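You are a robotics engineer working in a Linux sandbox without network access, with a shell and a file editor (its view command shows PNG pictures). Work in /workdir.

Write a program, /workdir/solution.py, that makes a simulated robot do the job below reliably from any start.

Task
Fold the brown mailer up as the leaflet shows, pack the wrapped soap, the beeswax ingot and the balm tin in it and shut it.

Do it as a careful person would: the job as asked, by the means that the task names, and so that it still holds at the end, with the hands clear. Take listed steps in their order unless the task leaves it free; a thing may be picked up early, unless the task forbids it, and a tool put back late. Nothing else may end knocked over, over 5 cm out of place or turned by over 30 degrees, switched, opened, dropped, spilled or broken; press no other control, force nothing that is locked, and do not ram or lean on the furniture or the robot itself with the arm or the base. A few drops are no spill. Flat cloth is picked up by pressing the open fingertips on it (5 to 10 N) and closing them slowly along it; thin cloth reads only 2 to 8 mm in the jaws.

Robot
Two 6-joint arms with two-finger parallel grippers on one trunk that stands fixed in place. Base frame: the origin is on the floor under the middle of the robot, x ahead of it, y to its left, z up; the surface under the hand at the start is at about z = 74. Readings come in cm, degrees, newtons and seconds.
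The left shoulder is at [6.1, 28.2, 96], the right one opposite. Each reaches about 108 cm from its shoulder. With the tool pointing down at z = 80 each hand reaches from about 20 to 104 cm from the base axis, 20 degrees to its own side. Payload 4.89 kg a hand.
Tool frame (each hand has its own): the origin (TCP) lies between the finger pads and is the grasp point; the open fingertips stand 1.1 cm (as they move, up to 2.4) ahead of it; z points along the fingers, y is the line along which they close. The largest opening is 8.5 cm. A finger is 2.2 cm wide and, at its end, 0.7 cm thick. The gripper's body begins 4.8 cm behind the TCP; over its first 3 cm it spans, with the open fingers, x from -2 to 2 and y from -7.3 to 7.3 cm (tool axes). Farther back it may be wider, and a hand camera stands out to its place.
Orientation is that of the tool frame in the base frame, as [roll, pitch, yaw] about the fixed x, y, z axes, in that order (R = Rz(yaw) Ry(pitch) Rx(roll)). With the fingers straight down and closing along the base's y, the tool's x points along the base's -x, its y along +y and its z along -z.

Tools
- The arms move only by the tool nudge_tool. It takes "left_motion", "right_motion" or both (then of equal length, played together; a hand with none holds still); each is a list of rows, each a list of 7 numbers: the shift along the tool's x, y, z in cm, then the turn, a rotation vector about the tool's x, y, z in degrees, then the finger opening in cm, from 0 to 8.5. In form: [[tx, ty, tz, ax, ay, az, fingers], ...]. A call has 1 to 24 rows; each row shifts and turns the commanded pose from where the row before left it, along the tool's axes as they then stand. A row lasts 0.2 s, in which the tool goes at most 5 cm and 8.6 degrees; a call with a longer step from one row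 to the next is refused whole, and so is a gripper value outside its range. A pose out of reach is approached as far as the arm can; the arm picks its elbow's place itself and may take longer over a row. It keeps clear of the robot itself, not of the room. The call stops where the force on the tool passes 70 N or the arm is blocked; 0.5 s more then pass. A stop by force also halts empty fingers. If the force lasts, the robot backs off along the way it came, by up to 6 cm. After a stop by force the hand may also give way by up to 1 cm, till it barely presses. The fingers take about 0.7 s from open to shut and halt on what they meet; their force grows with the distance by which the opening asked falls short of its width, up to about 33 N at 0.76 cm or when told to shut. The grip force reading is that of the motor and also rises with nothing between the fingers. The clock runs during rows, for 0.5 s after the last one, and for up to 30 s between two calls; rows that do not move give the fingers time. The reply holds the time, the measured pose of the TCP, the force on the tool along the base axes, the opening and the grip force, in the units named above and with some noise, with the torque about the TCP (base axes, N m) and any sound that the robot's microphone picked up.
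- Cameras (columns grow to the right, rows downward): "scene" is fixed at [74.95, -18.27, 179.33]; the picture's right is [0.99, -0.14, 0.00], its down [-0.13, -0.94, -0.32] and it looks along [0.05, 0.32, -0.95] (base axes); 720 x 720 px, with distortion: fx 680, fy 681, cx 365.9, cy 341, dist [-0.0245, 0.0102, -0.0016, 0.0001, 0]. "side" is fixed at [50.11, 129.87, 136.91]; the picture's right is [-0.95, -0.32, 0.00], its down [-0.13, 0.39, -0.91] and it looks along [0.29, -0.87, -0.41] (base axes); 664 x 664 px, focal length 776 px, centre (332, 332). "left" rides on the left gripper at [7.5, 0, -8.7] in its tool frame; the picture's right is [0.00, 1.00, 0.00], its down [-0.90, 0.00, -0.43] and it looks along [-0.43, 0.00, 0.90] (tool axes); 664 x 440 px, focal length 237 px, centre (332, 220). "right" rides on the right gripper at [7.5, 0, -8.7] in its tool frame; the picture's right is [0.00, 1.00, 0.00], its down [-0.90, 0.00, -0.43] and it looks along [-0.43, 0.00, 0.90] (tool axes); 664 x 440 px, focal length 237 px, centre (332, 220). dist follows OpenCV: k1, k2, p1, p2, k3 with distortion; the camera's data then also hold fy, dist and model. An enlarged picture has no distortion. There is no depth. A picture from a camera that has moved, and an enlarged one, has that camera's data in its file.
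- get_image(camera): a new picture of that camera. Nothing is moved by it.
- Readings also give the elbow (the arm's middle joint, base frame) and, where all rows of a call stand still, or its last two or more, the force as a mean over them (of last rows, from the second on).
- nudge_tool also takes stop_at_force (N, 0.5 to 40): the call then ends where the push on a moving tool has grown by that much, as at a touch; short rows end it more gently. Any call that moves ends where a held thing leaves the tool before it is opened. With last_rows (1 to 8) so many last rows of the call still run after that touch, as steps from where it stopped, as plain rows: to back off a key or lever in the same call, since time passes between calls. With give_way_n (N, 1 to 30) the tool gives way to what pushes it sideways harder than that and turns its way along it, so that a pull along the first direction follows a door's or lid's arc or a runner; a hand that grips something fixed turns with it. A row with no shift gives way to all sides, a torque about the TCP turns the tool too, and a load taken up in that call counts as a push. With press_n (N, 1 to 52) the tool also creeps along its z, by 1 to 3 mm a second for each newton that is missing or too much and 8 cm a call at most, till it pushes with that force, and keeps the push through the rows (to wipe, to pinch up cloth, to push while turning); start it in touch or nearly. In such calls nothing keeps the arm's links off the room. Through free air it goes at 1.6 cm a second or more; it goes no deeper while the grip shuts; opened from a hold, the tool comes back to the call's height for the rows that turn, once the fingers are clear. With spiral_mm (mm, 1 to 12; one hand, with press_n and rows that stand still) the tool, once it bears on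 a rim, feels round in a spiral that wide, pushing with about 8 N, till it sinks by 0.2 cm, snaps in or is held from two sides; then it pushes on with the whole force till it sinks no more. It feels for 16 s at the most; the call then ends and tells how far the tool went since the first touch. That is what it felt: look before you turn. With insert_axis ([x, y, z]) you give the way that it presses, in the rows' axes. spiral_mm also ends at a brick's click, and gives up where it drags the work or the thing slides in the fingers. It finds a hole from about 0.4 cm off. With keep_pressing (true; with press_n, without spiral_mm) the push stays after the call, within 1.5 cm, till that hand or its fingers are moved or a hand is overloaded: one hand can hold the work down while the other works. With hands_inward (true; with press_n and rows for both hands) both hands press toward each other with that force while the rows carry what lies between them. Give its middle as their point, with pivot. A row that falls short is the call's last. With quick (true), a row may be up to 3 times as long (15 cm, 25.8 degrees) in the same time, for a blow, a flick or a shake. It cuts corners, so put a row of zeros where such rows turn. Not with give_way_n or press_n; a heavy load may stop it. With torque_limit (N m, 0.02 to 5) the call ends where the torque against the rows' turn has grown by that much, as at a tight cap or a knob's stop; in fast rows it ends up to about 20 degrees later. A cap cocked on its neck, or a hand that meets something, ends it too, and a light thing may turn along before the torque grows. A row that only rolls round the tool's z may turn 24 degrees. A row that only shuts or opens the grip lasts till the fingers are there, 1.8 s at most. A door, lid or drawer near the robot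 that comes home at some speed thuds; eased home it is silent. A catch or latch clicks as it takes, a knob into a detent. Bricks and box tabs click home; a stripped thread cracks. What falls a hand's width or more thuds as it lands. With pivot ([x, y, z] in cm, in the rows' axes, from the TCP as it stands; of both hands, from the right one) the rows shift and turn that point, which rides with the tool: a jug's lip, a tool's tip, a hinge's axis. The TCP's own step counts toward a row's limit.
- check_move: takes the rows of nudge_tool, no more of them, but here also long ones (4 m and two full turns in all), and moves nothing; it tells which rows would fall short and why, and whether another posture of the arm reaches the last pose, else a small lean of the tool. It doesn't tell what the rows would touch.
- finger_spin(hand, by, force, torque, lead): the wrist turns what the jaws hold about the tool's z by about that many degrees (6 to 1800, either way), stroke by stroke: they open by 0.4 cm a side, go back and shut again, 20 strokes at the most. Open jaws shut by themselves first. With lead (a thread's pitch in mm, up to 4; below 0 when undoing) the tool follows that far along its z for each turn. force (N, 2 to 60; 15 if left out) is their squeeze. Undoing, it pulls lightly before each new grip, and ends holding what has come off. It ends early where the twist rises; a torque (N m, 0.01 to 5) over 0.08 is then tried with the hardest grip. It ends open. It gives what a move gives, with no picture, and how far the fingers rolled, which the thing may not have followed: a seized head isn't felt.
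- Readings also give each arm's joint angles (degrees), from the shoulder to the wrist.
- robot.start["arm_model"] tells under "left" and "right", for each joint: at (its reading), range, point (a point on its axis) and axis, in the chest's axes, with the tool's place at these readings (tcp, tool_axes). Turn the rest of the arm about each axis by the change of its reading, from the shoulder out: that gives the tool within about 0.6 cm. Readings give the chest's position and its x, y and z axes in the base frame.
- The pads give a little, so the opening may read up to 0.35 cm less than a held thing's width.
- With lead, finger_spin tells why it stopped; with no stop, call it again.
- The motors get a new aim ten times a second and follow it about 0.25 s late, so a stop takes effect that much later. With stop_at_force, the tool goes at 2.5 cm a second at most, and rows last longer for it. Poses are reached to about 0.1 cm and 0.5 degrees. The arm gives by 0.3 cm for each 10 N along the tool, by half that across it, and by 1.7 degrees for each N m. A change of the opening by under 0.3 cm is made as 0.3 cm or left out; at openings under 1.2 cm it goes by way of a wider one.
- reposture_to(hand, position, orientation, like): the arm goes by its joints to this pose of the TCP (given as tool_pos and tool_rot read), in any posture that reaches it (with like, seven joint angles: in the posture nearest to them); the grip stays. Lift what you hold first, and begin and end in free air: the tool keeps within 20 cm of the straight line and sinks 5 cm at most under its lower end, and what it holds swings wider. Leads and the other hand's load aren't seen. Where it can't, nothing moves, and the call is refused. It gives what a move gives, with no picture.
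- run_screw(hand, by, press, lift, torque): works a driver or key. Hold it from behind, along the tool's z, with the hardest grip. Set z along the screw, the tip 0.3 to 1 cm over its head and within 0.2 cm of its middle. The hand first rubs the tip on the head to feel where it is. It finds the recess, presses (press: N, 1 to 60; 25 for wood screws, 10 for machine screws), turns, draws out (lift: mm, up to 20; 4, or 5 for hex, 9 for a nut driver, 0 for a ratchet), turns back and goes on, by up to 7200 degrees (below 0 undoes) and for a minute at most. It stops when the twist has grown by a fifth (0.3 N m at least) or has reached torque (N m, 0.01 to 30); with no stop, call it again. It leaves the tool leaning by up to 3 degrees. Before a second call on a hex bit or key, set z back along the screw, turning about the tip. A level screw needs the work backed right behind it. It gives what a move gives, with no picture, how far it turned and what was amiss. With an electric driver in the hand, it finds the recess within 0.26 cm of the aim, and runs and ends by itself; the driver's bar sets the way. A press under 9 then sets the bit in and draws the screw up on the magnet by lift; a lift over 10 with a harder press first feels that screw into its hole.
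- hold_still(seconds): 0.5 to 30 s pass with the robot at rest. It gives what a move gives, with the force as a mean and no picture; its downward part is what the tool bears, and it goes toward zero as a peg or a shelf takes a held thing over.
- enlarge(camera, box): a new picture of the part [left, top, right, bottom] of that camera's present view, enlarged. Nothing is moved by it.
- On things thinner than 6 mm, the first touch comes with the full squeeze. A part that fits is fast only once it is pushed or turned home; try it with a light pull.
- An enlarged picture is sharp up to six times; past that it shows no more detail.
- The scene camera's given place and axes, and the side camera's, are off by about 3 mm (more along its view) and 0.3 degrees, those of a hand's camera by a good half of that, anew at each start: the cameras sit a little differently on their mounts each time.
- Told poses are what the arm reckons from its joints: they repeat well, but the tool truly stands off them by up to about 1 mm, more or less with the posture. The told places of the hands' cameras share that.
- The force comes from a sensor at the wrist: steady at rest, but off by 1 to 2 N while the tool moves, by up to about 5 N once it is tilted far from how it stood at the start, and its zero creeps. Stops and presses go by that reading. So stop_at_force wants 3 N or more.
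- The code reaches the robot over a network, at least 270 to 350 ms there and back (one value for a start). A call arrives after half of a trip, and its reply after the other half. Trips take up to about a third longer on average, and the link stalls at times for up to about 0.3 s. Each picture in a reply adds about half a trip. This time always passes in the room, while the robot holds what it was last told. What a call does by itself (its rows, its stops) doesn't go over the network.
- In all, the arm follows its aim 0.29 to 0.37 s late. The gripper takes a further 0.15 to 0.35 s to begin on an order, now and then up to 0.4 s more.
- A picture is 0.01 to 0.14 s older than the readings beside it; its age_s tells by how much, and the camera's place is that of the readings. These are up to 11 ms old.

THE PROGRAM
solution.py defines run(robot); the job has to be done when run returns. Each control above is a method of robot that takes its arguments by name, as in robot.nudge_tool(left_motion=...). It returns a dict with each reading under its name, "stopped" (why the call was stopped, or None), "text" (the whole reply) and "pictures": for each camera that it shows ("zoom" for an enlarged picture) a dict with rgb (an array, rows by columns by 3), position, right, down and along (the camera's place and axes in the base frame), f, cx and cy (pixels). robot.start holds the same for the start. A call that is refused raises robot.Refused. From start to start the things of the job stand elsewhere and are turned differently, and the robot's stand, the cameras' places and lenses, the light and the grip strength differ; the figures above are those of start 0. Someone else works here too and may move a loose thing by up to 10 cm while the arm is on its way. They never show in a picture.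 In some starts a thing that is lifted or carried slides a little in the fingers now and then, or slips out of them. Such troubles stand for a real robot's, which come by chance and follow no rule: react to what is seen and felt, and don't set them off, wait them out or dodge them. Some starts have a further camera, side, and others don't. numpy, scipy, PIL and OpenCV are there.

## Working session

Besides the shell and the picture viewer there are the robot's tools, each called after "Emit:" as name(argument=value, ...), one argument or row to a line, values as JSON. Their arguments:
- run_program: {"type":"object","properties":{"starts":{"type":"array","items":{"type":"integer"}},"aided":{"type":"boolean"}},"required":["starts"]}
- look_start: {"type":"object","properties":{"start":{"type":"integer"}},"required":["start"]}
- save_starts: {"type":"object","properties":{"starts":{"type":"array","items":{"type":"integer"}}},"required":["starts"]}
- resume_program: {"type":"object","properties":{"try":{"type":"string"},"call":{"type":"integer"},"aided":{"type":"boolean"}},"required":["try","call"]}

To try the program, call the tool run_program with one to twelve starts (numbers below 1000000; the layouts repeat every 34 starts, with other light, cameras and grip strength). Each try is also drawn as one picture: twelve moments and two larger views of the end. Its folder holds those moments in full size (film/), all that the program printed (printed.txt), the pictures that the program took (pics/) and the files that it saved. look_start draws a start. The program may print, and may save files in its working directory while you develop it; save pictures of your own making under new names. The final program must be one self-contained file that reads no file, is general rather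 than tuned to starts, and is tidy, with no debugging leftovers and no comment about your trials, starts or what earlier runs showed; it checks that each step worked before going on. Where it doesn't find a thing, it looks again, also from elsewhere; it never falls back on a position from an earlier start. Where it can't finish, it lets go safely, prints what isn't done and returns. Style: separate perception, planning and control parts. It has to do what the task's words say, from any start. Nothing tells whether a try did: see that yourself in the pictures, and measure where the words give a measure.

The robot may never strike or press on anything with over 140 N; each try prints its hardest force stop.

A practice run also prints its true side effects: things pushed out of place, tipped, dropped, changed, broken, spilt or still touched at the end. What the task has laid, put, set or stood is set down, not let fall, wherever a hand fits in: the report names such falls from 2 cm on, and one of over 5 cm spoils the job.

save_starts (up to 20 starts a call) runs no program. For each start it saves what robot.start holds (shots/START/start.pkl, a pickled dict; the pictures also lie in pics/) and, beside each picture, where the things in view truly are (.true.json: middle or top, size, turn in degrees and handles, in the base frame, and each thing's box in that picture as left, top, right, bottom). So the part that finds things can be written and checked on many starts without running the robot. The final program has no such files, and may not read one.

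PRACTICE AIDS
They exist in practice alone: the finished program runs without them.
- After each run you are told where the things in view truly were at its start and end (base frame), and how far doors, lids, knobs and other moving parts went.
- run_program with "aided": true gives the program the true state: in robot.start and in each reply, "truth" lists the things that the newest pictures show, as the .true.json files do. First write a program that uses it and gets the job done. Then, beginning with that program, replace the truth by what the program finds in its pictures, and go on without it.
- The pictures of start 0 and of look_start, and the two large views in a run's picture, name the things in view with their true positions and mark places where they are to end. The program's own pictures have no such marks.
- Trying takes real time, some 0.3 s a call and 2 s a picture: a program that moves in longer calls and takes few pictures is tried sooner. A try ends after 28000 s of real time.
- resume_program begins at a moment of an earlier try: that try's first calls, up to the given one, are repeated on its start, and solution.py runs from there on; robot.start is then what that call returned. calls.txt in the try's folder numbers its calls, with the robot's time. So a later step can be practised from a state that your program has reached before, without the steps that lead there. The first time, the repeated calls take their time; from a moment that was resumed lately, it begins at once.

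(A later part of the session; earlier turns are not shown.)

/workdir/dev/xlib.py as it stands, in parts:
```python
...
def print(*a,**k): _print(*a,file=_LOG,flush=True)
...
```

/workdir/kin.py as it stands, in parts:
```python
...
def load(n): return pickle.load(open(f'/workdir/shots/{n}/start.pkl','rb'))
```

View /workdir/pics/leaf.png

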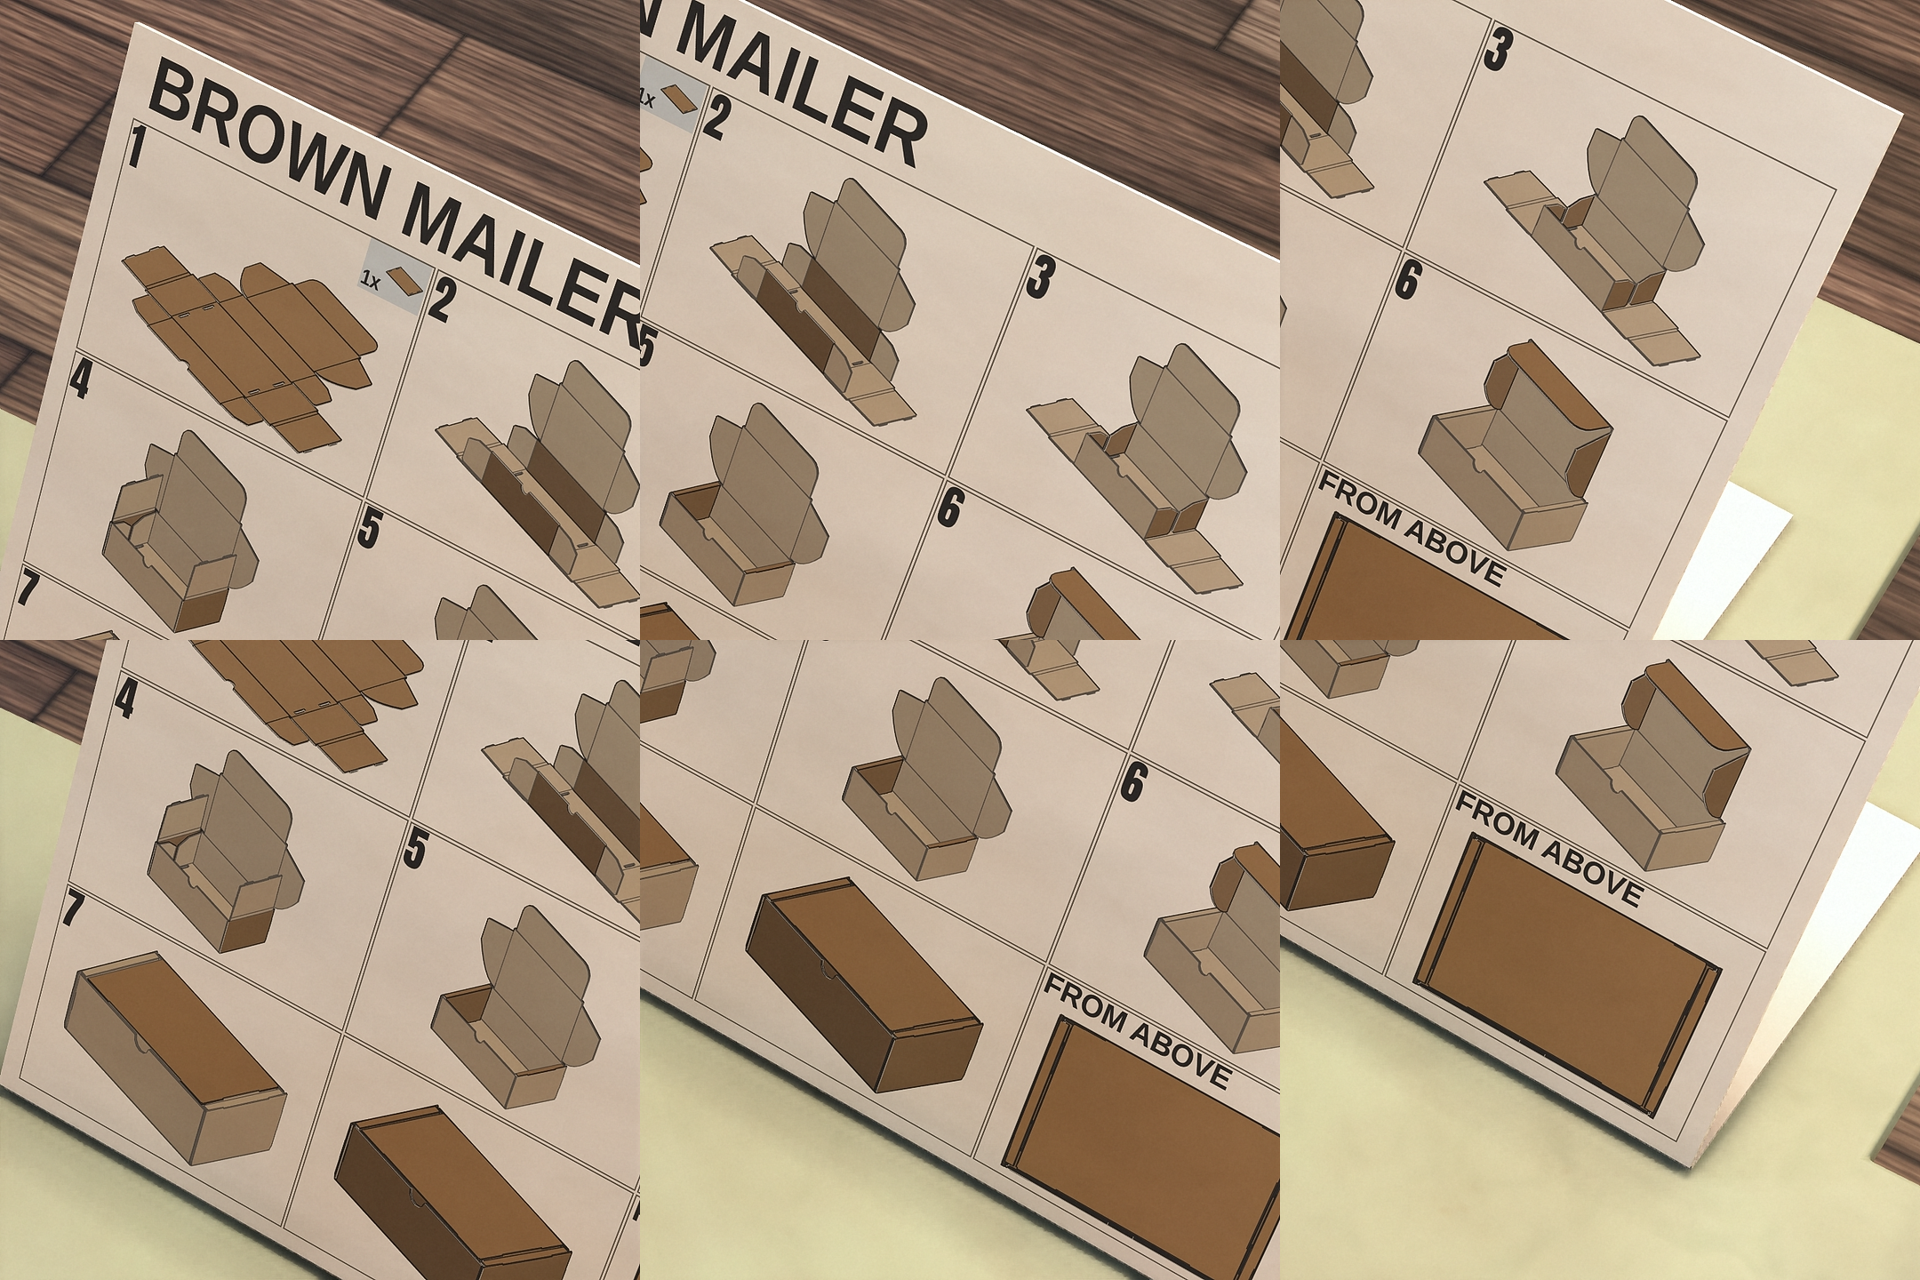

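```bash
cd /workdir; cat lg; for r in 026 027 028; do echo == $r; ./lg $r 30 230; done
```

```text
#!/bin/bash
for r in /workdir/runs/$1*; do echo $r; find $r -name log.txt | xargs tail -n ${2:-+1} | sed 's/ rt=[0-9.]*//; s/brown mailer //g; s/  */ /g' | cut -c1-${3:-220}; done
== 026
/workdir/runs/026_start33
[10] strip free LOOK scene ([61.3, 21.9, 74.1], -91.0, 0) front=76.0 Lfear=84.6 back=72.9 Lbear=82.6 Rinner=1.3 Rtop=1.3 Rfear=84.1 Router=42.9 Rbear=82.3
[11] to middle t=224.8 | l [-3.59 0.12 0.19] F[-2.2 -6.4 42.7] g7.56 p3 | r [10.38 0.31 9.65] F[2.1 0.7 1.7] g8.51 p31
[12] t=226.5 | l [-3.59 0.12 0.19] F[-2. -6.8 42.2] g7.56 p3 | r [9.22 0.27 8.4 ] F[1.5 1.1 1.8] g8.51 p32
[13] LOOK side ([61.3, 21.9, 74.1], -91.0, 0) Rtop=46.8 Rinner=13.5 Router=94.3 Rfear=107.6 Rbear=105.1 front=75.9 Lfear=84.6 back=72.9 Lbear=82.6
[14] holder to ears t=228.3 stopped in row 3 (left hand): the held thing left the tool; the commanded pose is now the measured one | l [-3.57 -0.07 6.96] F[-1.2 0.3 0.2] g7.03 p3
[15] t=234.9 | l [-9.48 0.03 8.74] F[ 0.3 -0.1 -0.1] g8.51 p-28
[16] LOOK side ([61.4, 22.3, 74.1], -91.0, 0) Rtop=50.8 Rinner=10.9 Router=92.8 Lfear=84.4 Lbear=82.4 Rfear=101.3 Rbear=102.9
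[17] press t=237.3 | l [-9.47 0.06 8.04] F[ 0.3 -0.5 4.6] g8.51 p-28
[18] LOOK side ([61.4, 22.3, 74.1], -91.0, 0) Rtop=50.8 Rinner=10.7 Router=92.9 Lfear=84.4 Lbear=82.4 Rfear=101.4 Rbear=103.0
[19] press t=239.5 | l [-9.51 0.1 7.88] F[ 0. -0.8 5.8] g7.53 p-29
[20] LOOK side ([61.4, 22.3, 74.1], -91.0, 0) Rtop=51.2 Rinner=10.7 Router=92.7 Lfear=81.7 Lbear=81.9 Rbear=101.2 Rfear=101.5
[21] press t=241.7 | l [-9.47 0.12 7.71] F[1.6 0.5 6.6] g6.52 p-29
[22] LOOK side ([61.4, 22.3, 74.2], -91.0, 0) Rtop=52.3 Rinner=10.6 Router=92.1 Lfear=80.5 Lbear=81.8 Rbear=101.1 Rfear=101.8
[23] press t=243.8 | l [-9.51 0.11 7.5 ] F[1.2 0.4 6.4] g5.49 p-29
[24] LOOK side ([61.4, 22.3, 74.2], -91.0, 0) Rtop=54.3 Rinner=10.6 Lfear=79.3 Router=90.7 Lbear=81.5 Rbear=94.6 Rfear=94.9
[25] press t=246.5 | l [-9.47 0.1 7.31] F[-0.9 0.1 5.9] g4.87 p-29
[26] LOOK side ([61.4, 22.3, 74.1], -91.0, 0) Rtop=55.3 Rinner=10.3 Lfear=77.2 Lbear=80.9 Router=90.4 Rbear=90.0 Rfear=90.0
[27] push 95 t=249.7 | l [-9.46 0.1 7.32] F[-1.1 -0. 5.8] g4.87 p-29 | r [8.79 0.2 5.58] F[ 0.6 -0.2 2. ] g8.51 p34
[28] LOOK side ([61.4, 22.3, 74.1], -91.0, 0) Rtop=88.8 Rinner=10.1 Router=89.7 Rfear=89.6 Rbear=89.6 Lfear=77.3 Lbear=81.1
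[29] push 120 t=252.6 | l [-9.46 0.11 7.32] F[-0.9 0.3 6.5] g4.87 p-29 | r [8.79 0.07 4.76] F[-1.4 1. 2.9] g6.27 p36
[30] LOOK side ([61.4, 22.3, 74.1], -91.0, 0) Rtop=97.2 Rinner=22.3 Router=88.2 Rfear=89.4 Rbear=89.4 Lfear=76.8 Lbear=80.8
[31] push 145 t=255.6 | l [-9.47 0.11 7.34] F[-0.4 0.1 6.3] g4.93 p-29 | r [ 8.84 -0.08 3.86] F[-1.4 -0.5 3.3] g3.39 p38
[32] LOOK side ([61.4, 22.1, 74.1], -91.0, 0) Rtop=97.9 Rinner=45.5 Router=88.8 Rfear=89.8 Rbear=89.4 Lfear=75.2 Lbear=78.7
[33] push 165 t=258.4 | l [-9.47 0.1 7.34] F[-0.3 -0. 6.6] g4.93 p-29 | r [ 9.37 -0.01 3.32] F[-3.7 0.5 5.3] g2.13 p38
[34] LOOK side ([61.4, 22.0, 74.1], -91.0, 0) Rtop=98.1 Rinner=63.6 Router=89.2 Rfear=89.5 Rbear=89.5 Lfear=74.8 Lbear=78.4
[35] push 180 t=261.0 | l [-9.45 0.09 7.33] F[ 0.6 -0.2 5.8] g4.93 p-29 | r [ 9.77 -0.03 3.33] F[-6.7 -0.5 9.6] g1.99 p37
[36] LOOK side ([61.4, 21.7, 74.1], -90.0, 0) Rtop=90.7 Rinner=73.6 Router=89.1 Rfear=89.5 Rbear=89.5 Lfear=70.7 Lbear=74.4
[37] squeeze t=263.9 | l [-9.45 0.08 7.32] F[ 0.5 -0.5 5.5] g4.93 p-29 | r [ 9.81 -0.03 3.34] F[-4.3 -2.1 9.7] g1.93 p37
[38] LOOK side ([61.4, 21.7, 74.1], -90.0, 0) Rtop=88.2 Rinner=77.3 Router=89.1 Rfear=89.5 Rbear=89.5 Lfear=70.5 Lbear=74.2
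[39] LOOK scene ([61.4, 21.7, 74.1], -90.0, 0) Rtop=88.0 Rinner=77.5 Router=89.1 Rfear=89.5 Rbear=89.5 Lfear=70.5 Lbear=74.2
== 027
/workdir/runs/027_start33
[1] resume LOOK scene ([61.4, 22.1, 74.1], -91.0, 0) Rtop=97.9 Rinner=45.5 Router=88.8 Rfear=89.8 Rbear=89.4 Lfear=75.2 Lbear=78.7
[2] in t=259.8 stopped in row 6 (right hand): the held thing left the tool; the commanded pose is now the measured one | r [9.53 0.01 3.93] F[-1.2 -0.2 1.4] g2.04/2 p38
[3] t=261.8 | r [ 9.52 -0.08 4.05] F[-0.9 0.3 -0.7] g2.07/2 p38
[4] LOOK side ([61.5, 22.1, 74.2], -90.0, 0) Rtop=97.8 Rinner=62.0 Router=89.1 Rfear=89.5 Rbear=89.5 Lfear=74.4 Lbear=78.4
[5] LOOK side ([61.5, 22.1, 74.2], -90.0, 0) Rtop=97.8 Rinner=62.0 Router=89.1 Rfear=89.5 Rbear=89.5 Lfear=74.4 Lbear=78.4
[6] in t=264.9 | r [ 9.73 -0.01 4.07] F[-0.4 -0.3 0.8] g1.93/11 p38
[7] LOOK side ([61.5, 22.0, 74.2], -90.0, 0) Rtop=97.3 Rinner=64.7 Router=89.2 Rfear=89.5 Rbear=89.5 Lfear=73.1 Lbear=77.0
[8] in t=266.9 | r [ 9.9 -0. 4.11] F[-1.5 -0.2 1.6] g1.85/30 p38
[9] LOOK side ([61.5, 21.8, 74.2], -90.0, 0) Rtop=92.8 Rinner=70.7 Router=89.2 Rfear=89.5 Rbear=89.5 Lfear=71.5 Lbear=74.7
[10] in t=268.9 | r [10.01 -0.05 4.09] F[-1.3 -0.2 1.9] g1.85/30 p37
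[11] LOOK side ([61.5, 21.7, 74.2], -90.0, 0) Rtop=92.3 Rinner=71.4 Router=89.1 Rfear=89.5 Rbear=89.5 Lfear=70.7 Lbear=73.2
[12] squeeze t=271.1 | r [10.02 -0.05 4.09] F[-0.5 -0.2 2.3] g1.85/30 p37
[13] t=274.8 
[14] LOOK side ([61.5, 21.7, 74.2], -90.0, 0) Rtop=90.8 Rinner=73.6 Router=89.1 Rfear=89.5 Rbear=89.5 Lfear=70.7 Lbear=73.0
[15] rock t=278.8 | r [ 9.95 -0.08 4.1 ] F[-0.2 -0.3 3. ] g0.92/25 p38
[16] LOOK side ([61.4, 22.2, 74.1], -90.0, 0) Rtop=70.4 Rinner=109.7 Router=90.0 Rfear=89.6 Rbear=89.6 Lfear=70.5 Lbear=73.2
[17] rock t=282.0 | r [ 9.93 -0.07 4.05] F[-1.5 -1.4 2.6] g0.92/24 p38
[18] LOOK side ([61.5, 22.2, 74.1], -91.0, 0) Rtop=73.1 Rinner=107.0 Router=89.9 Rfear=89.6 Rbear=89.6 Lfear=69.1 Lbear=71.6
[19] LOOK scene ([61.5, 22.2, 74.1], -91.0, 0) Rtop=73.1 Rinner=107.0 Router=89.9 Rfear=89.6 Rbear=89.6 Lfear=69.1 Lbear=71.6
== 028
/workdir/runs/028_start33
[1] resume LOOK scene ([61.4, 22.2, 74.1], -90.0, 0) Rtop=70.4 Rinner=109.7 Router=90.0 Rfear=89.6 Rbear=89.6 Lfear=70.5 Lbear=73.2
[2] loose t=281.4 | r [10.01 0.05 3.89] F[ 0. -0.6 -0.2] g1.32/0 p37
[3] LOOK side ([61.5, 22.2, 74.1], -90.0, 0) Rtop=72.8 Rinner=106.4 Router=89.9 Rfear=89.6 Rbear=89.6 Lfear=70.5 Lbear=73.2
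[4] LOOK side ([61.5, 22.2, 74.1], -90.0, 0) Rtop=72.8 Rinner=106.4 Router=89.9 Rfear=89.6 Rbear=89.6 Lfear=70.5 Lbear=73.2
[5] down t=284.1 | r [10.01 0.06 2.87] F[-0.4 -0.9 1.2] g1.32/0 p37
[6] LOOK side ([61.5, 22.2, 74.1], -90.0, 0) Rinner=106.4 Router=89.9 Rtop=72.8 Rfear=89.6 Rbear=89.6 Lfear=70.5 Lbear=73.2
[7] down t=285.9 | r [10.01 0.07 2.5 ] F[0.1 0.2 0.2] g1.32/0 p37
[8] LOOK side ([61.5, 22.2, 74.1], -90.0, 0) Rinner=106.4 Router=89.9 Rtop=72.8 Rfear=89.6 Rbear=89.6 Lfear=70.5 Lbear=73.2 front=83.4
[9] open t=288.2 | r [10.04 0.02 3.93] F[-0.1 -0.3 -0.2] g3.53/0 p37
[10] LOOK side ([61.5, 22.2, 74.1], -90.0, 0) Rtop=72.8 Rinner=106.4 Router=89.9 Rfear=89.6 Rbear=89.6 Lfear=70.5 Lbear=73.2
[11] up t=291.5 | l [-17.09 0.07 11.23] F[ 0.3 0.3 -1. ] g4.93/0 p-36 | r [22.08 -3.95 13.89] F[-0.7 -0.2 -0.6] g3.53/0 p28
[12] LOOK side ([61.5, 22.2, 74.1], -90.0, 0) Lfear=70.5 Lbear=73.2 Rtop=72.8 Rfear=89.6 Router=89.9 Rinner=106.4
[13] LOOK scene ([61.5, 22.2, 74.1], -90.0, 0) Lfear=70.5 Lbear=73.2 Rtop=72.8 Rfear=89.6 Router=89.9 Rinner=106.4
```

```bash
cd /workdir; for r in 031 032 033; do echo == $r; ./lg $r 34 230; done; cat src/e18.py src/e20.py src/e9.py src/e15.py
```

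```text
== 031
/workdir/runs/031_start33
[1] resume LOOK scene ([61.5, 22.5, 74.2], -91.0, 0) Rinner=110.9 Router=90.0 Rtop=69.1 Rfear=89.6 Rbear=89.6 Lfear=77.1 Lbear=76.5
[2] pry t=252.2 | l [-9.31 -0.11 7.34] F[ 0.2 -0.5 5. ] g5.43/0 p-30 | r [10.09 0. 2.22] F[ 0.2 -2.4 6.1] g1.09/29 p39
[3] LOOK side ([61.5, 22.5, 74.2], -91.0, 1) Rinner=109.4 Router=90.4 Rtop=70.6 Rfear=90.0 Rbear=90.0 Lfear=77.0 Lbear=76.5 Louter=0.7 front=89.0
[4] LOOK side ([61.5, 22.5, 74.2], -91.0, 1) Rinner=109.3 Router=90.4 Rtop=70.8 Rfear=90.0 Rbear=90.0 Lfear=77.0 Lbear=76.5 Louter=0.7 front=89.0
[5] pry t=254.6 | l [-9.33 -0.12 7.34] F[-0.5 -0.8 4.7] g5.43/0 p-30 | r [10.2 -0.01 2.36] F[ 2.5 -4.5 7.5] g1.48/28 p40
[6] LOOK side ([61.5, 22.5, 74.3], -91.0, 1) Rinner=108.2 Router=90.4 Rtop=71.9 Rfear=90.0 Rbear=90.0 Lfear=77.6 Lbear=77.2 Louter=1.1 front=89.0
[7] pry t=256.6 | l [-9.31 -0.12 7.34] F[-0.3 -0.8 4.6] g5.43/0 p-30 | r [10.4 -0.07 2.41] F[ 2.4 -2.9 8. ] g2.04/26 p42
[8] LOOK side ([61.5, 22.5, 74.3], -91.0, 1) Rinner=107.1 Router=90.4 Rtop=73.0 Rfear=90.0 Rbear=90.0 Lfear=78.1 Lbear=77.5 Louter=1.3 front=89.0
[9] pry t=258.6 | l [-9.29 -0.12 7.34] F[-0.1 -0.6 4.9] g5.43/0 p-30 | r [10.56 -0.08 2.45] F[ 1.5 -3.9 8. ] g2.6/24 p43
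[10] LOOK side ([61.6, 22.5, 74.3], -91.0, 1) Rinner=106.5 Router=90.4 Rtop=73.6 Rfear=90.0 Rbear=90.0 Lfear=77.8 Lbear=77.7 Louter=1.2 front=89.0
[11] loose t=260.9 | l [-9.3 -0.11 7.34] F[ 0.2 -0.8 5.3] g5.43/0 p-30 | r [10.72 -0.05 2.23] F[ 0.7 -1.3 2. ] g3.25/1 p43
[12] LOOK side ([61.6, 22.6, 74.1], -91.0, 0) Rinner=106.7 Router=90.3 Rtop=72.4 Rfear=90.0 Rbear=90.0 Lfear=76.2 Lbear=76.3 Louter=0.7 front=89.1
[13] open t=264.4 | l [-9.3 -0.1 7.34] F[ 0.6 -0.6 5.2] g5.43/0 p-30 | r [10.05 -0.12 2.56] F[ 0.2 -1.1 0.5] g4.03/0 p38
[14] LOOK side ([61.6, 22.6, 74.1], -91.0, 0) Rinner=106.9 Router=89.8 Rtop=72.2 Rfear=89.6 Rbear=89.6 Lfear=76.2 Lbear=76.2 Louter=0.7
[15] above t=267.2 | l [-9.3 -0.1 7.34] F[ 0. -1. 5.3] g5.43/0 p-30 | r [10.07 -0.07 8.6 ] F[-0.5 -0.6 0.1] g0.0/22 p38
[16] seat t=269.8 | l [-9.3 -0.11 7.35] F[-0.4 -0. 4.3] g5.43/0 p-30 | r [ 9.83 -0.08 7.33] F[ 2.7 -2.7 15.3] g0.0/20 p38 ['heard: click, click']
[17] LOOK side ([61.6, 22.6, 74.1], -91.0, 0) Rtop=79.9 Lfear=76.2 Lbear=76.0 Rinner=99.4 Router=90.4 Rfear=90.0 Rbear=90.0 Louter=0.7
[18] away t=272.2 | l [-17.38 -0.07 11.24] F[ 0.7 0.2 -0.5] g5.49/0 p-36 | r [20.04 -4.11 14.12] F[-0.4 -0.3 0.3] g0.0/21 p32
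[19] LOOK side ([61.6, 22.6, 74.1], -91.0, 0) Lfear=76.1 Lbear=75.9 Louter=0.7 Rtop=79.8 Rfear=89.6 Router=89.7 Rinner=99.5
[20] LOOK scene ([61.6, 22.6, 74.1], -91.0, 0) Lfear=76.1 Lbear=75.9 Louter=0.7 Rtop=79.8 Rfear=89.6 Router=89.7 Rinner=99.5
== 032
/workdir/runs/032_start33
[41] squeeze t=308.8 | l [-9.64 0.28 4.31] F[12.3 1.8 36.7] g3.75/26 p-5
[42] LOOK side ([62.1, 23.2, 74.1], -92.0, 0) Linner=109.4 Ltop=27.8 Louter=89.4 Lfear=89.6 Lbear=89.4 front=77.0 Rtop=41.3 Rinner=62.3 back=75.9 Rfear=83.8
[43] rock t=313.0 | l [-9.87 0.27 3.93] F[ 5.6 2.1 26.9] g3.36/27 p-5
[44] LOOK side ([62.1, 23.2, 74.1], -93.0, 0) Linner=110.8 Ltop=34.4 Louter=89.4 Lfear=89.4 Lbear=89.4 front=78.3 Rtop=41.3 Rinner=62.3 back=77.9 Rfear=83.8
[45] rock t=316.2 | l [-10.09 0.24 3.52] F[ 0.4 3.7 17.3] g2.88/25 p-5
[46] LOOK side ([62.0, 23.2, 74.1], -93.0, 0) Linner=112.3 Ltop=40.7 Louter=89.4 Lfear=89.4 Lbear=89.5 Rtop=41.3 Rinner=62.3 front=79.5 back=79.4 Rfear=83.8
[47] rock t=320.2 | l [-10.14 0.12 3.01] F[-1.8 2.3 8. ] g1.93/21 p-5
[48] LOOK side ([61.8, 22.8, 74.1], -93.0, 0) Linner=115.6 Louter=89.7 Ltop=51.4 Lfear=89.5 Lbear=89.5 Rinner=62.3 Rtop=41.2 front=81.2 back=81.2 Rfear=83.8
[49] pry t=324.0 | l [-10.6 0. 2.58] F[-1.8 -0.3 8.1] g2.35/26 p5
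[50] LOOK side ([61.8, 22.3, 74.2], -92.0, 0) Linner=119.8 Louter=90.4 Ltop=59.8 Lfear=90.0 Lbear=90.0 Rinner=62.1 Rtop=41.1 front=82.4 back=82.4 Rfear=83.8
[51] loose t=327.9 | l [-10.52 -0.07 2.74] F[0.5 0.8 1.9] g3.39/0 p4 ["left hand out of reach, approached as far as the arm can: row 1 (row 1: the arm can't take that pose from this posture; short by 0.0 cm and 3.0 degrees)"]
FAIL a pose was out of reach clock: 327.9
left_tool_pos: [61.63, 32.01, 78.89]
left_tool_rot: [162.1, 15.1, 177.8]
left_contact_force: [0.8, -0.5, 1.9]
left_ft_torque: [-0.01, 0.12, 0.04]
left_finger_gap: 3.39
left_gripper_force: 0.4
left_joint angles: [4.4, 30.3, 0.0, 120.0, 164.8, 108.5, 2.2]
left_elbow: [27.31, 39.69, 132.72]
left hand out of reach, approached as far as the arm can: row 1 (row 1: the arm can't take that pose from this posture; short by 0.0 cm and 3.0 degrees)
right_tool_pos: [56.61, 4.5, 89.05]
right_tool_rot: [179.9, 10.1, 177.2]
right_contact_force: [-0.4, -0.7, 0.2]
right_ft_torque: [0.07, -0.07, 0.0]
right_finger_gap: 5.21
right_gripper_force: 0.1
right_joint angles: [33.4, 30.4, 0.0, 92.3, 130.9, 95.9, 35.8]
right_elbow: [23.6, -29.58, 132.61]
left joints allow a turn about the tool's z of: [170.0, -170.0]
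chest position: [-0.0, 0.0, 96.0]
chest axes: [[1.0, 0.0, 0.0], [0.0, 1.0, 0.0], [0.0, 0.0, 1.0]]
[52] LOOK scene ([61.8, 22.7, 74.1], -92.0, 0) Linner=116.1 Louter=89.8 Ltop=49.5 Lfear=89.6 Lbear=89.6 Rinner=62.0 Rtop=41.0 front=82.4 back=82.3 Rfear=83.8
[53] LOOK side ([61.8, 22.7, 74.1], -92.0, 0) Linner=116.1 Louter=89.8 Ltop=49.5 Lfear=89.6 Lbear=89.6 Rinner=62.0 Rtop=41.0 front=82.4 back=82.3 Rfear=83.8
== 033
/workdir/runs/033_start33
[1] resume LOOK scene ([61.4, 22.3, 74.1], -91.0, 0) Rtop=58.9 Rinner=10.1 Lfear=78.6 Router=90.3 Lbear=78.2 Rbear=90.0 Rfear=90.0
[2] push 72 t=241.4 | l [-9.43 0.06 7.19] F[-0.1 0.2 12.5] g5.6/0 p-30 | r [8.74 0.31 7.29] F[2. 0.5 2.4] g8.51/0 p33
[3] LOOK side ([61.4, 22.3, 74.1], -91.0, 0) Rtop=66.6 Rinner=12.6 Router=90.3 Lfear=78.5 Lbear=78.1 Rbear=89.9 Rfear=90.0
[4] LOOK side ([61.4, 22.3, 74.1], -91.0, 0) Rtop=66.6 Rinner=12.6 Router=90.3 Lfear=78.5 Lbear=78.1 Rbear=89.8 Rfear=90.0
[5] push 80 t=243.9 | l [-9.43 0.06 7.19] F[-0.2 -0. 12.6] g5.6/0 p-30 | r [8.6 0.3 6.77] F[1.2 0.5 3. ] g8.57/0 p34
[6] LOOK side ([61.4, 22.3, 74.1], -91.0, 0) Rtop=69.4 Rinner=16.9 Router=90.1 Lfear=78.5 Lbear=78.1 Rbear=89.7 Rfear=90.0
[7] push 88 t=245.9 | l [-9.43 0.05 7.19] F[-0.7 0.2 11.9] g5.6/0 p-30 | r [8.49 0.25 6.17] F[ 0.8 -0.8 6.9] g8.57/1 p34
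[8] LOOK side ([61.4, 22.3, 74.1], -91.0, 0) Rtop=71.3 Rinner=21.2 Router=89.8 Rfear=90.0 Rbear=89.6 Lfear=78.5 Lbear=78.1
[9] push 96 t=247.8 | l [-9.39 0.03 7.22] F[ 0.4 -0.9 13.9] g5.6/0 p-30 | r [8.64 0.19 5.45] F[1.2 0.7 3. ] g8.57/0 p35
[10] LOOK side ([61.4, 22.3, 74.1], -91.0, 0) Rtop=72.7 Rinner=29.3 Router=89.5 Rfear=89.6 Rbear=89.6 Lfear=79.4 Lbear=78.7
[11] push 104 t=249.8 | l [-9.39 0.03 7.23] F[ 0.7 -0.7 14.1] g5.6/0 p-30 | r [8.74 0.18 5.13] F[0.3 0.6 2.5] g8.51/0 p35
[12] LOOK side ([61.4, 22.3, 74.1], -91.0, 0) Rtop=73.4 Rinner=32.9 Router=89.4 Rfear=89.6 Rbear=89.6 Lfear=79.4 Lbear=78.6
[13] push 112 t=251.8 | l [-9.39 0.03 7.23] F[ 0.3 -0.7 14.7] g5.6/0 p-30 | r [8.67 0.18 4.7 ] F[0.1 0.5 2.5] g7.56/1 p36
[14] LOOK side ([61.4, 22.3, 74.1], -91.0, 0) Rtop=74.2 Rinner=40.5 Router=89.3 Rfear=89.6 Rbear=89.5 Lfear=79.4 Lbear=78.6
[15] push 120 t=254.4 | l [-9.4 0.03 7.23] F[ 0.3 -0.9 14.3] g5.6/0 p-30 | r [8.54 0.11 4.36] F[-0.3 1.3 2.7] g6.69/0 p37
[16] LOOK side ([61.4, 22.3, 74.1], -91.0, 0) Rtop=75.0 Rinner=45.9 Router=89.1 Rfear=89.6 Rbear=89.5 Lfear=79.4 Lbear=78.5
[17] push 130 t=256.6 | l [-9.4 0.04 7.23] F[ 0.7 -0.5 14.4] g5.6/0 p-30 | r [8.4 0.01 3.92] F[-0.3 -0.5 2.4] g5.52/0 p38
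[18] LOOK side ([61.4, 22.3, 74.1], -91.0, 0) Rinner=54.0 Rtop=75.5 Router=88.9 Rfear=89.5 Rbear=89.5 Lfear=79.3 Lbear=78.5
[19] LOOK scene ([61.4, 22.3, 74.1], -91.0, 0) Rinner=54.0 Rtop=75.5 Router=88.9 Rfear=89.5 Rbear=89.5 Lfear=79.3 Lbear=78.5
def main(j):
    r=j.robot; j.look('resume')
    j.arms.commanded[LEFT]=j.frame.pose(shifted(standing_at(-3.5,0,CARD,diagonal(LEFT),7),-UP*45/STIFFNESS))
    j.arms.commanded[RIGHT]=j.arms.commanded[RIGHT]._replace(gap=0)
    j.roll_over(RIGHT,True)
    j.look()
    s=LEFT
    j.go({s: [tip_at((s * 26, -6, 12), from_side(s, -20, 40),0)]}, 'out')
    j.hold(-s,-s*3.0,0,diagonal(-s),6,12,40)
    j.look()
    j.side_wall(s)
    j.roll_over(s,False)
    j.look()
def main(j):
    r=j.robot; j.look('resume'); s=RIGHT
    j.arms.commanded[s]=j.arms.commanded[s]._replace(gap=OPEN)
    b0=63
    for b1 in (72,80,88,96,104,112,120,130):
        j.go({s:[rolling(s,b) for b in sweep(b0,b1,4)]},f'push {b1}'); b0=b1
        j.peek('', (s*9,-3,6),12)
    j.look()
def main(j):
    r=j.robot; j.frame=r.true_frame()
    for k in range(3):
        j.place(Frame(60.7,22,74,-90))
        j.look('placed')
        if abs(j.frame.origin[0]-60.7)<.6 and abs(j.frame.yaw+90)<2.5: break
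    else: return
    j.back_wall()
    j.look('back done')
    j.front_wall()
    j.look('front done')
    j.ears(LEFT)
    j.ears(RIGHT)
    j.go({LEFT:[tip_at((-24,-6,14),leaning())]})
    j.look('end')
    j.peek('end')
def main(j):
    r=j.robot; j.look('resume'); s=RIGHT
    j.go({s: [tip_at((s * 26, -6, 12), from_side(s, -20, 40),0)]}, 'out')
    j.hold(-s,-s*3.5,0,diagonal(-s),7,12,45)
    j.side_wall(s)
    j.go({s:[shifted(rolling(s,-60),(s*2,0,0))]+[rolling(s,b) for b in sweep(-60,60,5)]},'to middle')
    j.peek('', (0,0,6),34)
    j.go({-s:[j.raised(j.at(-s),10),tip_at((-s*16,-4,12),leaning(180,30),OPEN),shifted(on_ears(-s,10,OPEN),(-s*6,-2,0)),on_ears(-s,9,OPEN),on_ears(-s,7.8,OPEN)]},'holder to ears')
    j.peek('', (0,0,6),34)
    for z,g in ((7.0,8.5),(6.85,7.5),(6.6,6.5),(6.35,5.5),(6.25,5.0)):
        j.go({-s:[on_ears(-s,z,g)]*3},'press',speed=.3)
        j.peek('', (0,0,6),34)
    for b0,b1 in ((60,95),(95,120),(120,145),(145,165),(165,180)):
        if np.linalg.norm(j.arms.force(s))>30: break
        j.go({s:[rolling(s,b) for b in sweep(b0,b1,6)]+[rolling(s,b1)]*2},f'push {b1}')
        j.peek('', (0,0,6),34)
    j.go({s:[j.at(s)._replace(gap=0)]*4},'squeeze')
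    j.peek('', (0,0,6),34)
    j.look()
```

```bash
cd /workdir; cat kin.py clr.py; python3 -c "
import pickle
s=pickle.load(open('shots/33/start.pkl','rb'))
for j in s['arm_model']['left']['joints']: print(j)
"; sed -n '88,100p' runs/032_start33/calls.txt | cut -c1-160
```

```text
import numpy as np, pickle
from scipy.spatial.transform import Rotation as Rot
np.set_printoptions(precision=1, suppress=True, linewidth=200)
def rotm(a,deg):
    a=np.asarray(a,float); t=np.radians(deg); K=np.array([[0,-a[2],a[1]],[a[2],0,-a[0]],[-a[1],a[0],0]])
    return np.eye(3)+np.sin(t)*K+(1-np.cos(t))*K@K
class Arm:
    def __init__(s,start,h):
        m=start['arm_model'][h]; k=[0,1,3,4,5,6]
        C=np.array(start['chest axes'],float).T; o=np.array(start['chest position'],float)
        s.at=np.array(m['at'])[k]; s.ax=[C@np.array(m['axis'][i])/np.linalg.norm(m['axis'][i]) for i in k]; s.pt=[o+C@m['point'][i] for i in k]
        s.tcp=o+C@m['tcp']; s.R=C@np.array(m['tool_axes']).T; s.rng=np.array(m['range'])[k]
        u,_,vt=np.linalg.svd(s.R); s.R=u@vt
    def fk(s,q):
        R=np.eye(3); t=np.zeros(3); P=[];A=[]
        for a,p,d in zip(s.ax,s.pt,q-s.at):
            P.append(R@p+t); A.append(R@a)
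            Q=rotm(a,d); t=t+R@(p-Q@p); R=R@Q
        return R@s.tcp+t,R@s.R,np.array(P),np.array(A)
    def ik(s,p,Rt,q,it=60):
        q=np.array(q,float)
        for _ in range(it):
            x,R,P,A=s.fk(q); e=np.r_[p-x,20*Rot.from_matrix(Rt@R.T).as_rotvec()]
            if np.linalg.norm(e)<0.01: break
            J=np.vstack([np.cross(A,x-P).T,20*A.T]); d=J.T@np.linalg.solve(J@J.T+0.5*np.eye(6),e)
            d=np.degrees(d); q+=d*min(1,12/np.abs(d).max())
        return q,np.linalg.norm(e)
def load(n): return pickle.load(open(f'/workdir/shots/{n}/start.pkl','rb'))
"""offline clearance of the gripper model to the panels"""
import sys; sys.path.insert(0,'/workdir')
exec(open('/workdir/src/a_geom.py').read())
np.set_printoptions(precision=1,suppress=True,linewidth=200)
def _box(x,y,z,d=0.6):
    g=np.stack(np.meshgrid(*[np.linspace(a,b,2+int(abs(b-a)/d)) for a,b in (x,y,z)]),-1)
    m=np.zeros(g.shape[:3],bool); m[[0,-1]]=1; m[:,[0,-1]]=1; m[:,:,[0,-1]]=1
    return g[m]
def _link(a,b,hx,r):
    out=[]
    for c in np.linspace(a,b,9):
        for t in range(0,360,60):
            for x in (-hx,0,hx): out.append((x,c[0]+r*cos(t),c[1]+r*sin(t)))
    return np.array(out)
def _cyl(r,z0,z1): return np.array([(r*cos(t),r*sin(t),z) for t in range(0,360,15) for z in np.arange(z0,z1,1.)])
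def parts(g):
    """in tool axes from TCP"""
    t=tip_reach(g); h=g/2; P={}
    fj=np.array([h+0.75,t-4.45]); cj=np.array([h+2.55,t-5.1]); sj=np.array([1.32,-7.75]); a=(1-g/8.5)*0.8
    dj=np.array([3.06+3.15*np.cos(a)+.376*np.sin(a),-8.35+3.15*np.sin(a)-.376*np.cos(a)])
    mir=lambda p:np.vstack([p,p*[1,-1,1]])
    P['pad']=mir(_box((-1.1,1.1),(h,h+.7),(t-3.75,t),.3))
    P['link']=mir(np.vstack([_link(fj,cj,1.35,.6),_link([h+.9,t-2.6],fj+[.6,0],.75,.5),_link(fj,sj,1.95,.6),_link(cj,dj,.8,.6),_link(dj,[3.06,-8.35],1.,.6)]))
    P['body']=np.vstack([_box((-3,3),(-4.2,4.2),(-10,-6.5),1),_cyl(3.9,-19,-9),_cyl(4.5,-29,-19)])
    P['cam']=_box((3.5,9.6),(-2.2,2.2),(-12,-7.8),1)
    P['conn']=_box((-6.5,-3.5),(-1.5,1.5),(-13,-9),1)
    return P
def dist_panel(name,angles,pts):
    R,t=panel_motion(name,angles); q=(pts-t)@R; poly=PANELS[name].outline
    a=poly[None]; b=np.roll(poly,-1,0)[None]; p=q[:,None,:2]; f=np.clip(((p-a)*(b-a)).sum(-1)/((b-a)**2).sum(-1),0,1)
    d=np.linalg.norm(p-a-f[...,None]*(b-a),axis=-1).min(1); ins=inside(poly,q); d[ins]=0
    dz=np.abs(q[:,2]-.15)-.15
    return np.where(ins,dz,np.hypot(d,np.maximum(dz,0))).min()
def cloud(pose): return {k:v@pose.R.T+pose.p for k,v in parts(pose.gap).items()}
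def report(tag,poses,angles,lim=1.5,edge=-4.2,other=None):
    if isinstance(angles,dict): angles=[angles]*len(poses)
    worst={}
    for i,(p,a) in enumerate(zip(poses,angles)):
        C=cloud(p)
        for k,pts in C.items():
            for n in PANELS:
                d=dist_panel(n,a,pts)
                if d<worst.get((k,n),(lim,))[0]: worst[k,n]=(d,i)
            d=np.maximum(pts[:,2],edge-pts[:,1]).min()
            if d<worst.get((k,'table'),(lim,))[0]: worst[k,'table']=(d,i)
        if other is not None:
            from scipy.spatial import cKDTree
            o=other[i] if isinstance(other,list) else other
            d=cKDTree(np.vstack(list(cloud(o).values()))).query(np.vstack(list(C.values())))[0].min()
            if d<worst.get(('hand','other'),(6,))[0]: worst['hand','other']=(d,i)
    print(tag,'; '.join(f'{k}-{n if isinstance(n,str) else "LR"[n[1]>0]+n[0]} {d:.1f}@{i}' for (k,n),(d,i) in sorted(worst.items(),key=lambda kv:kv[1][0])))
import kin
_st=kin.load(33); ARM={LEFT:kin.Arm(_st,'left'),RIGHT:kin.Arm(_st,'right')}
def joints(side,pose,y0=22,x0=61.3):
    w=Frame(x0,y0,74,-90).pose(pose); A=ARM[side]; q=A.at; s=Pose(*A.fk(q)[:2],0)
    for f in np.linspace(0,1,8): b=blend(s,w,f); q,e=A.ik(b.p,b.R,q)
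    return q,round(e,1)
def caps(side,pose,y0=22,x0=61.3):
    q,e=joints(side,pose,y0,x0); x,R,P,A=ARM[side].fk(q); z=R[:,2]; n=unit(P[4]-P[3]); w3=P[5]
    c=x-z*24.2; t=unit(c-P[4])
    return [(x-z*12,c-z*3,4.6),(c,P[4]-t*3,4.6),(P[4],P[3]-n*3,4.6),(P[3],P[2],4.8),(P[2]-n*3,P[2]+n*15,6.5),(P[2]+n*13.1,P[1],6.5)]
def armgap(L,R,y0=22,x0=61.3):
    best=99
    for a,b,r in caps(LEFT,L,y0,x0):
        for c,d,s in caps(RIGHT,R,y0,x0):
            best=min(best,np.linalg.norm(np.linspace(a,b,15)[:,None]-np.linspace(c,d,15)[None],axis=-1).min()-r-s)
    return round(best,1)
def jj(side,poses,ys=(22,34),x0=61.3):
    for y0 in ys:
        Q=[joints(side,p,y0,x0) for p in poses]; q=np.array([a for a,b in Q])
        print('   ',HAND[side],y0,'min',q.min(0).round(),'max',q.max(0).round(),'err',max(b for a,b in Q))
# ---- fast clearance through a per-panel signed distance map
from functools import lru_cache
_SD={}
def _sd(name):
    if name not in _SD:
        poly=PANELS[name].outline; lo=poly.min(0)-8; n=((poly.max(0)+8-lo)/.1).astype(int)
        m=np.zeros(n[::-1],np.uint8); cv2.fillPoly(m,[np.round((poly-lo)/.1*16).astype(np.int32)],1,shift=4)
        _SD[name]=(lo,n,ndimage.distance_transform_edt(m==0)*.1)
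    return _SD[name]
def dist_panel(name,angles,pts,mot=None):
    R,t=mot or panel_motion(name,angles); q=(pts-t)@R; lo,n,D=_sd(name)
    i=np.clip(np.round((q[:,:2]-lo)/.1).astype(int),0,n-1); d=D[i[:,1],i[:,0]]; dz=np.abs(q[:,2]-.15)-.15
    return np.where(d==0,dz,np.hypot(d,np.maximum(dz,0))).min()
_parts=parts
@lru_cache(200)
def _pc(g): return _parts(g)
def parts(g): return _pc(round(float(g),1))
def score(poses,angles,skip=(),edge=-4.2,names=None,other=None):
    """least clearance, pads on the panels in skip left out"""
    best=9
    for p,a in zip(poses,angles):
        C=cloud(p); rest=np.vstack([v for k,v in C.items() if k!='pad']); al=np.vstack([rest,C['pad']])
        for n in names or PANELS: best=min(best,dist_panel(n,a,rest if n in skip else al))
        best=min(best,np.maximum(al[:,2],edge-al[:,1]).min())
    return best
def rolled(az,tilt,roll):
    return leaning(az,tilt,rot(UP,roll)@-U)
88 228.5 s nudge_tool
89 234.2 s nudge_tool
90 234.5 s get_image
91 238.8 s nudge_tool
92 239.1 s get_image
93 245.4 s nudge_tool
94 246.6 s nudge_tool
95 246.8 s get_image
96 247.3 s enlarge
97 250.4 s nudge_tool
98 250.7 s enlarge
99 253.8 s nudge_tool
100 254.1 s enlargeTraceback (most recent call last):
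  File "<string>", line 4, in <module>
    for j in s['arm_model']['left']['joints']: print(j)
             ~~~~~~~~~~~~~~~~~~~~~~^^^^^^^^^^
KeyError: 'joints'
```

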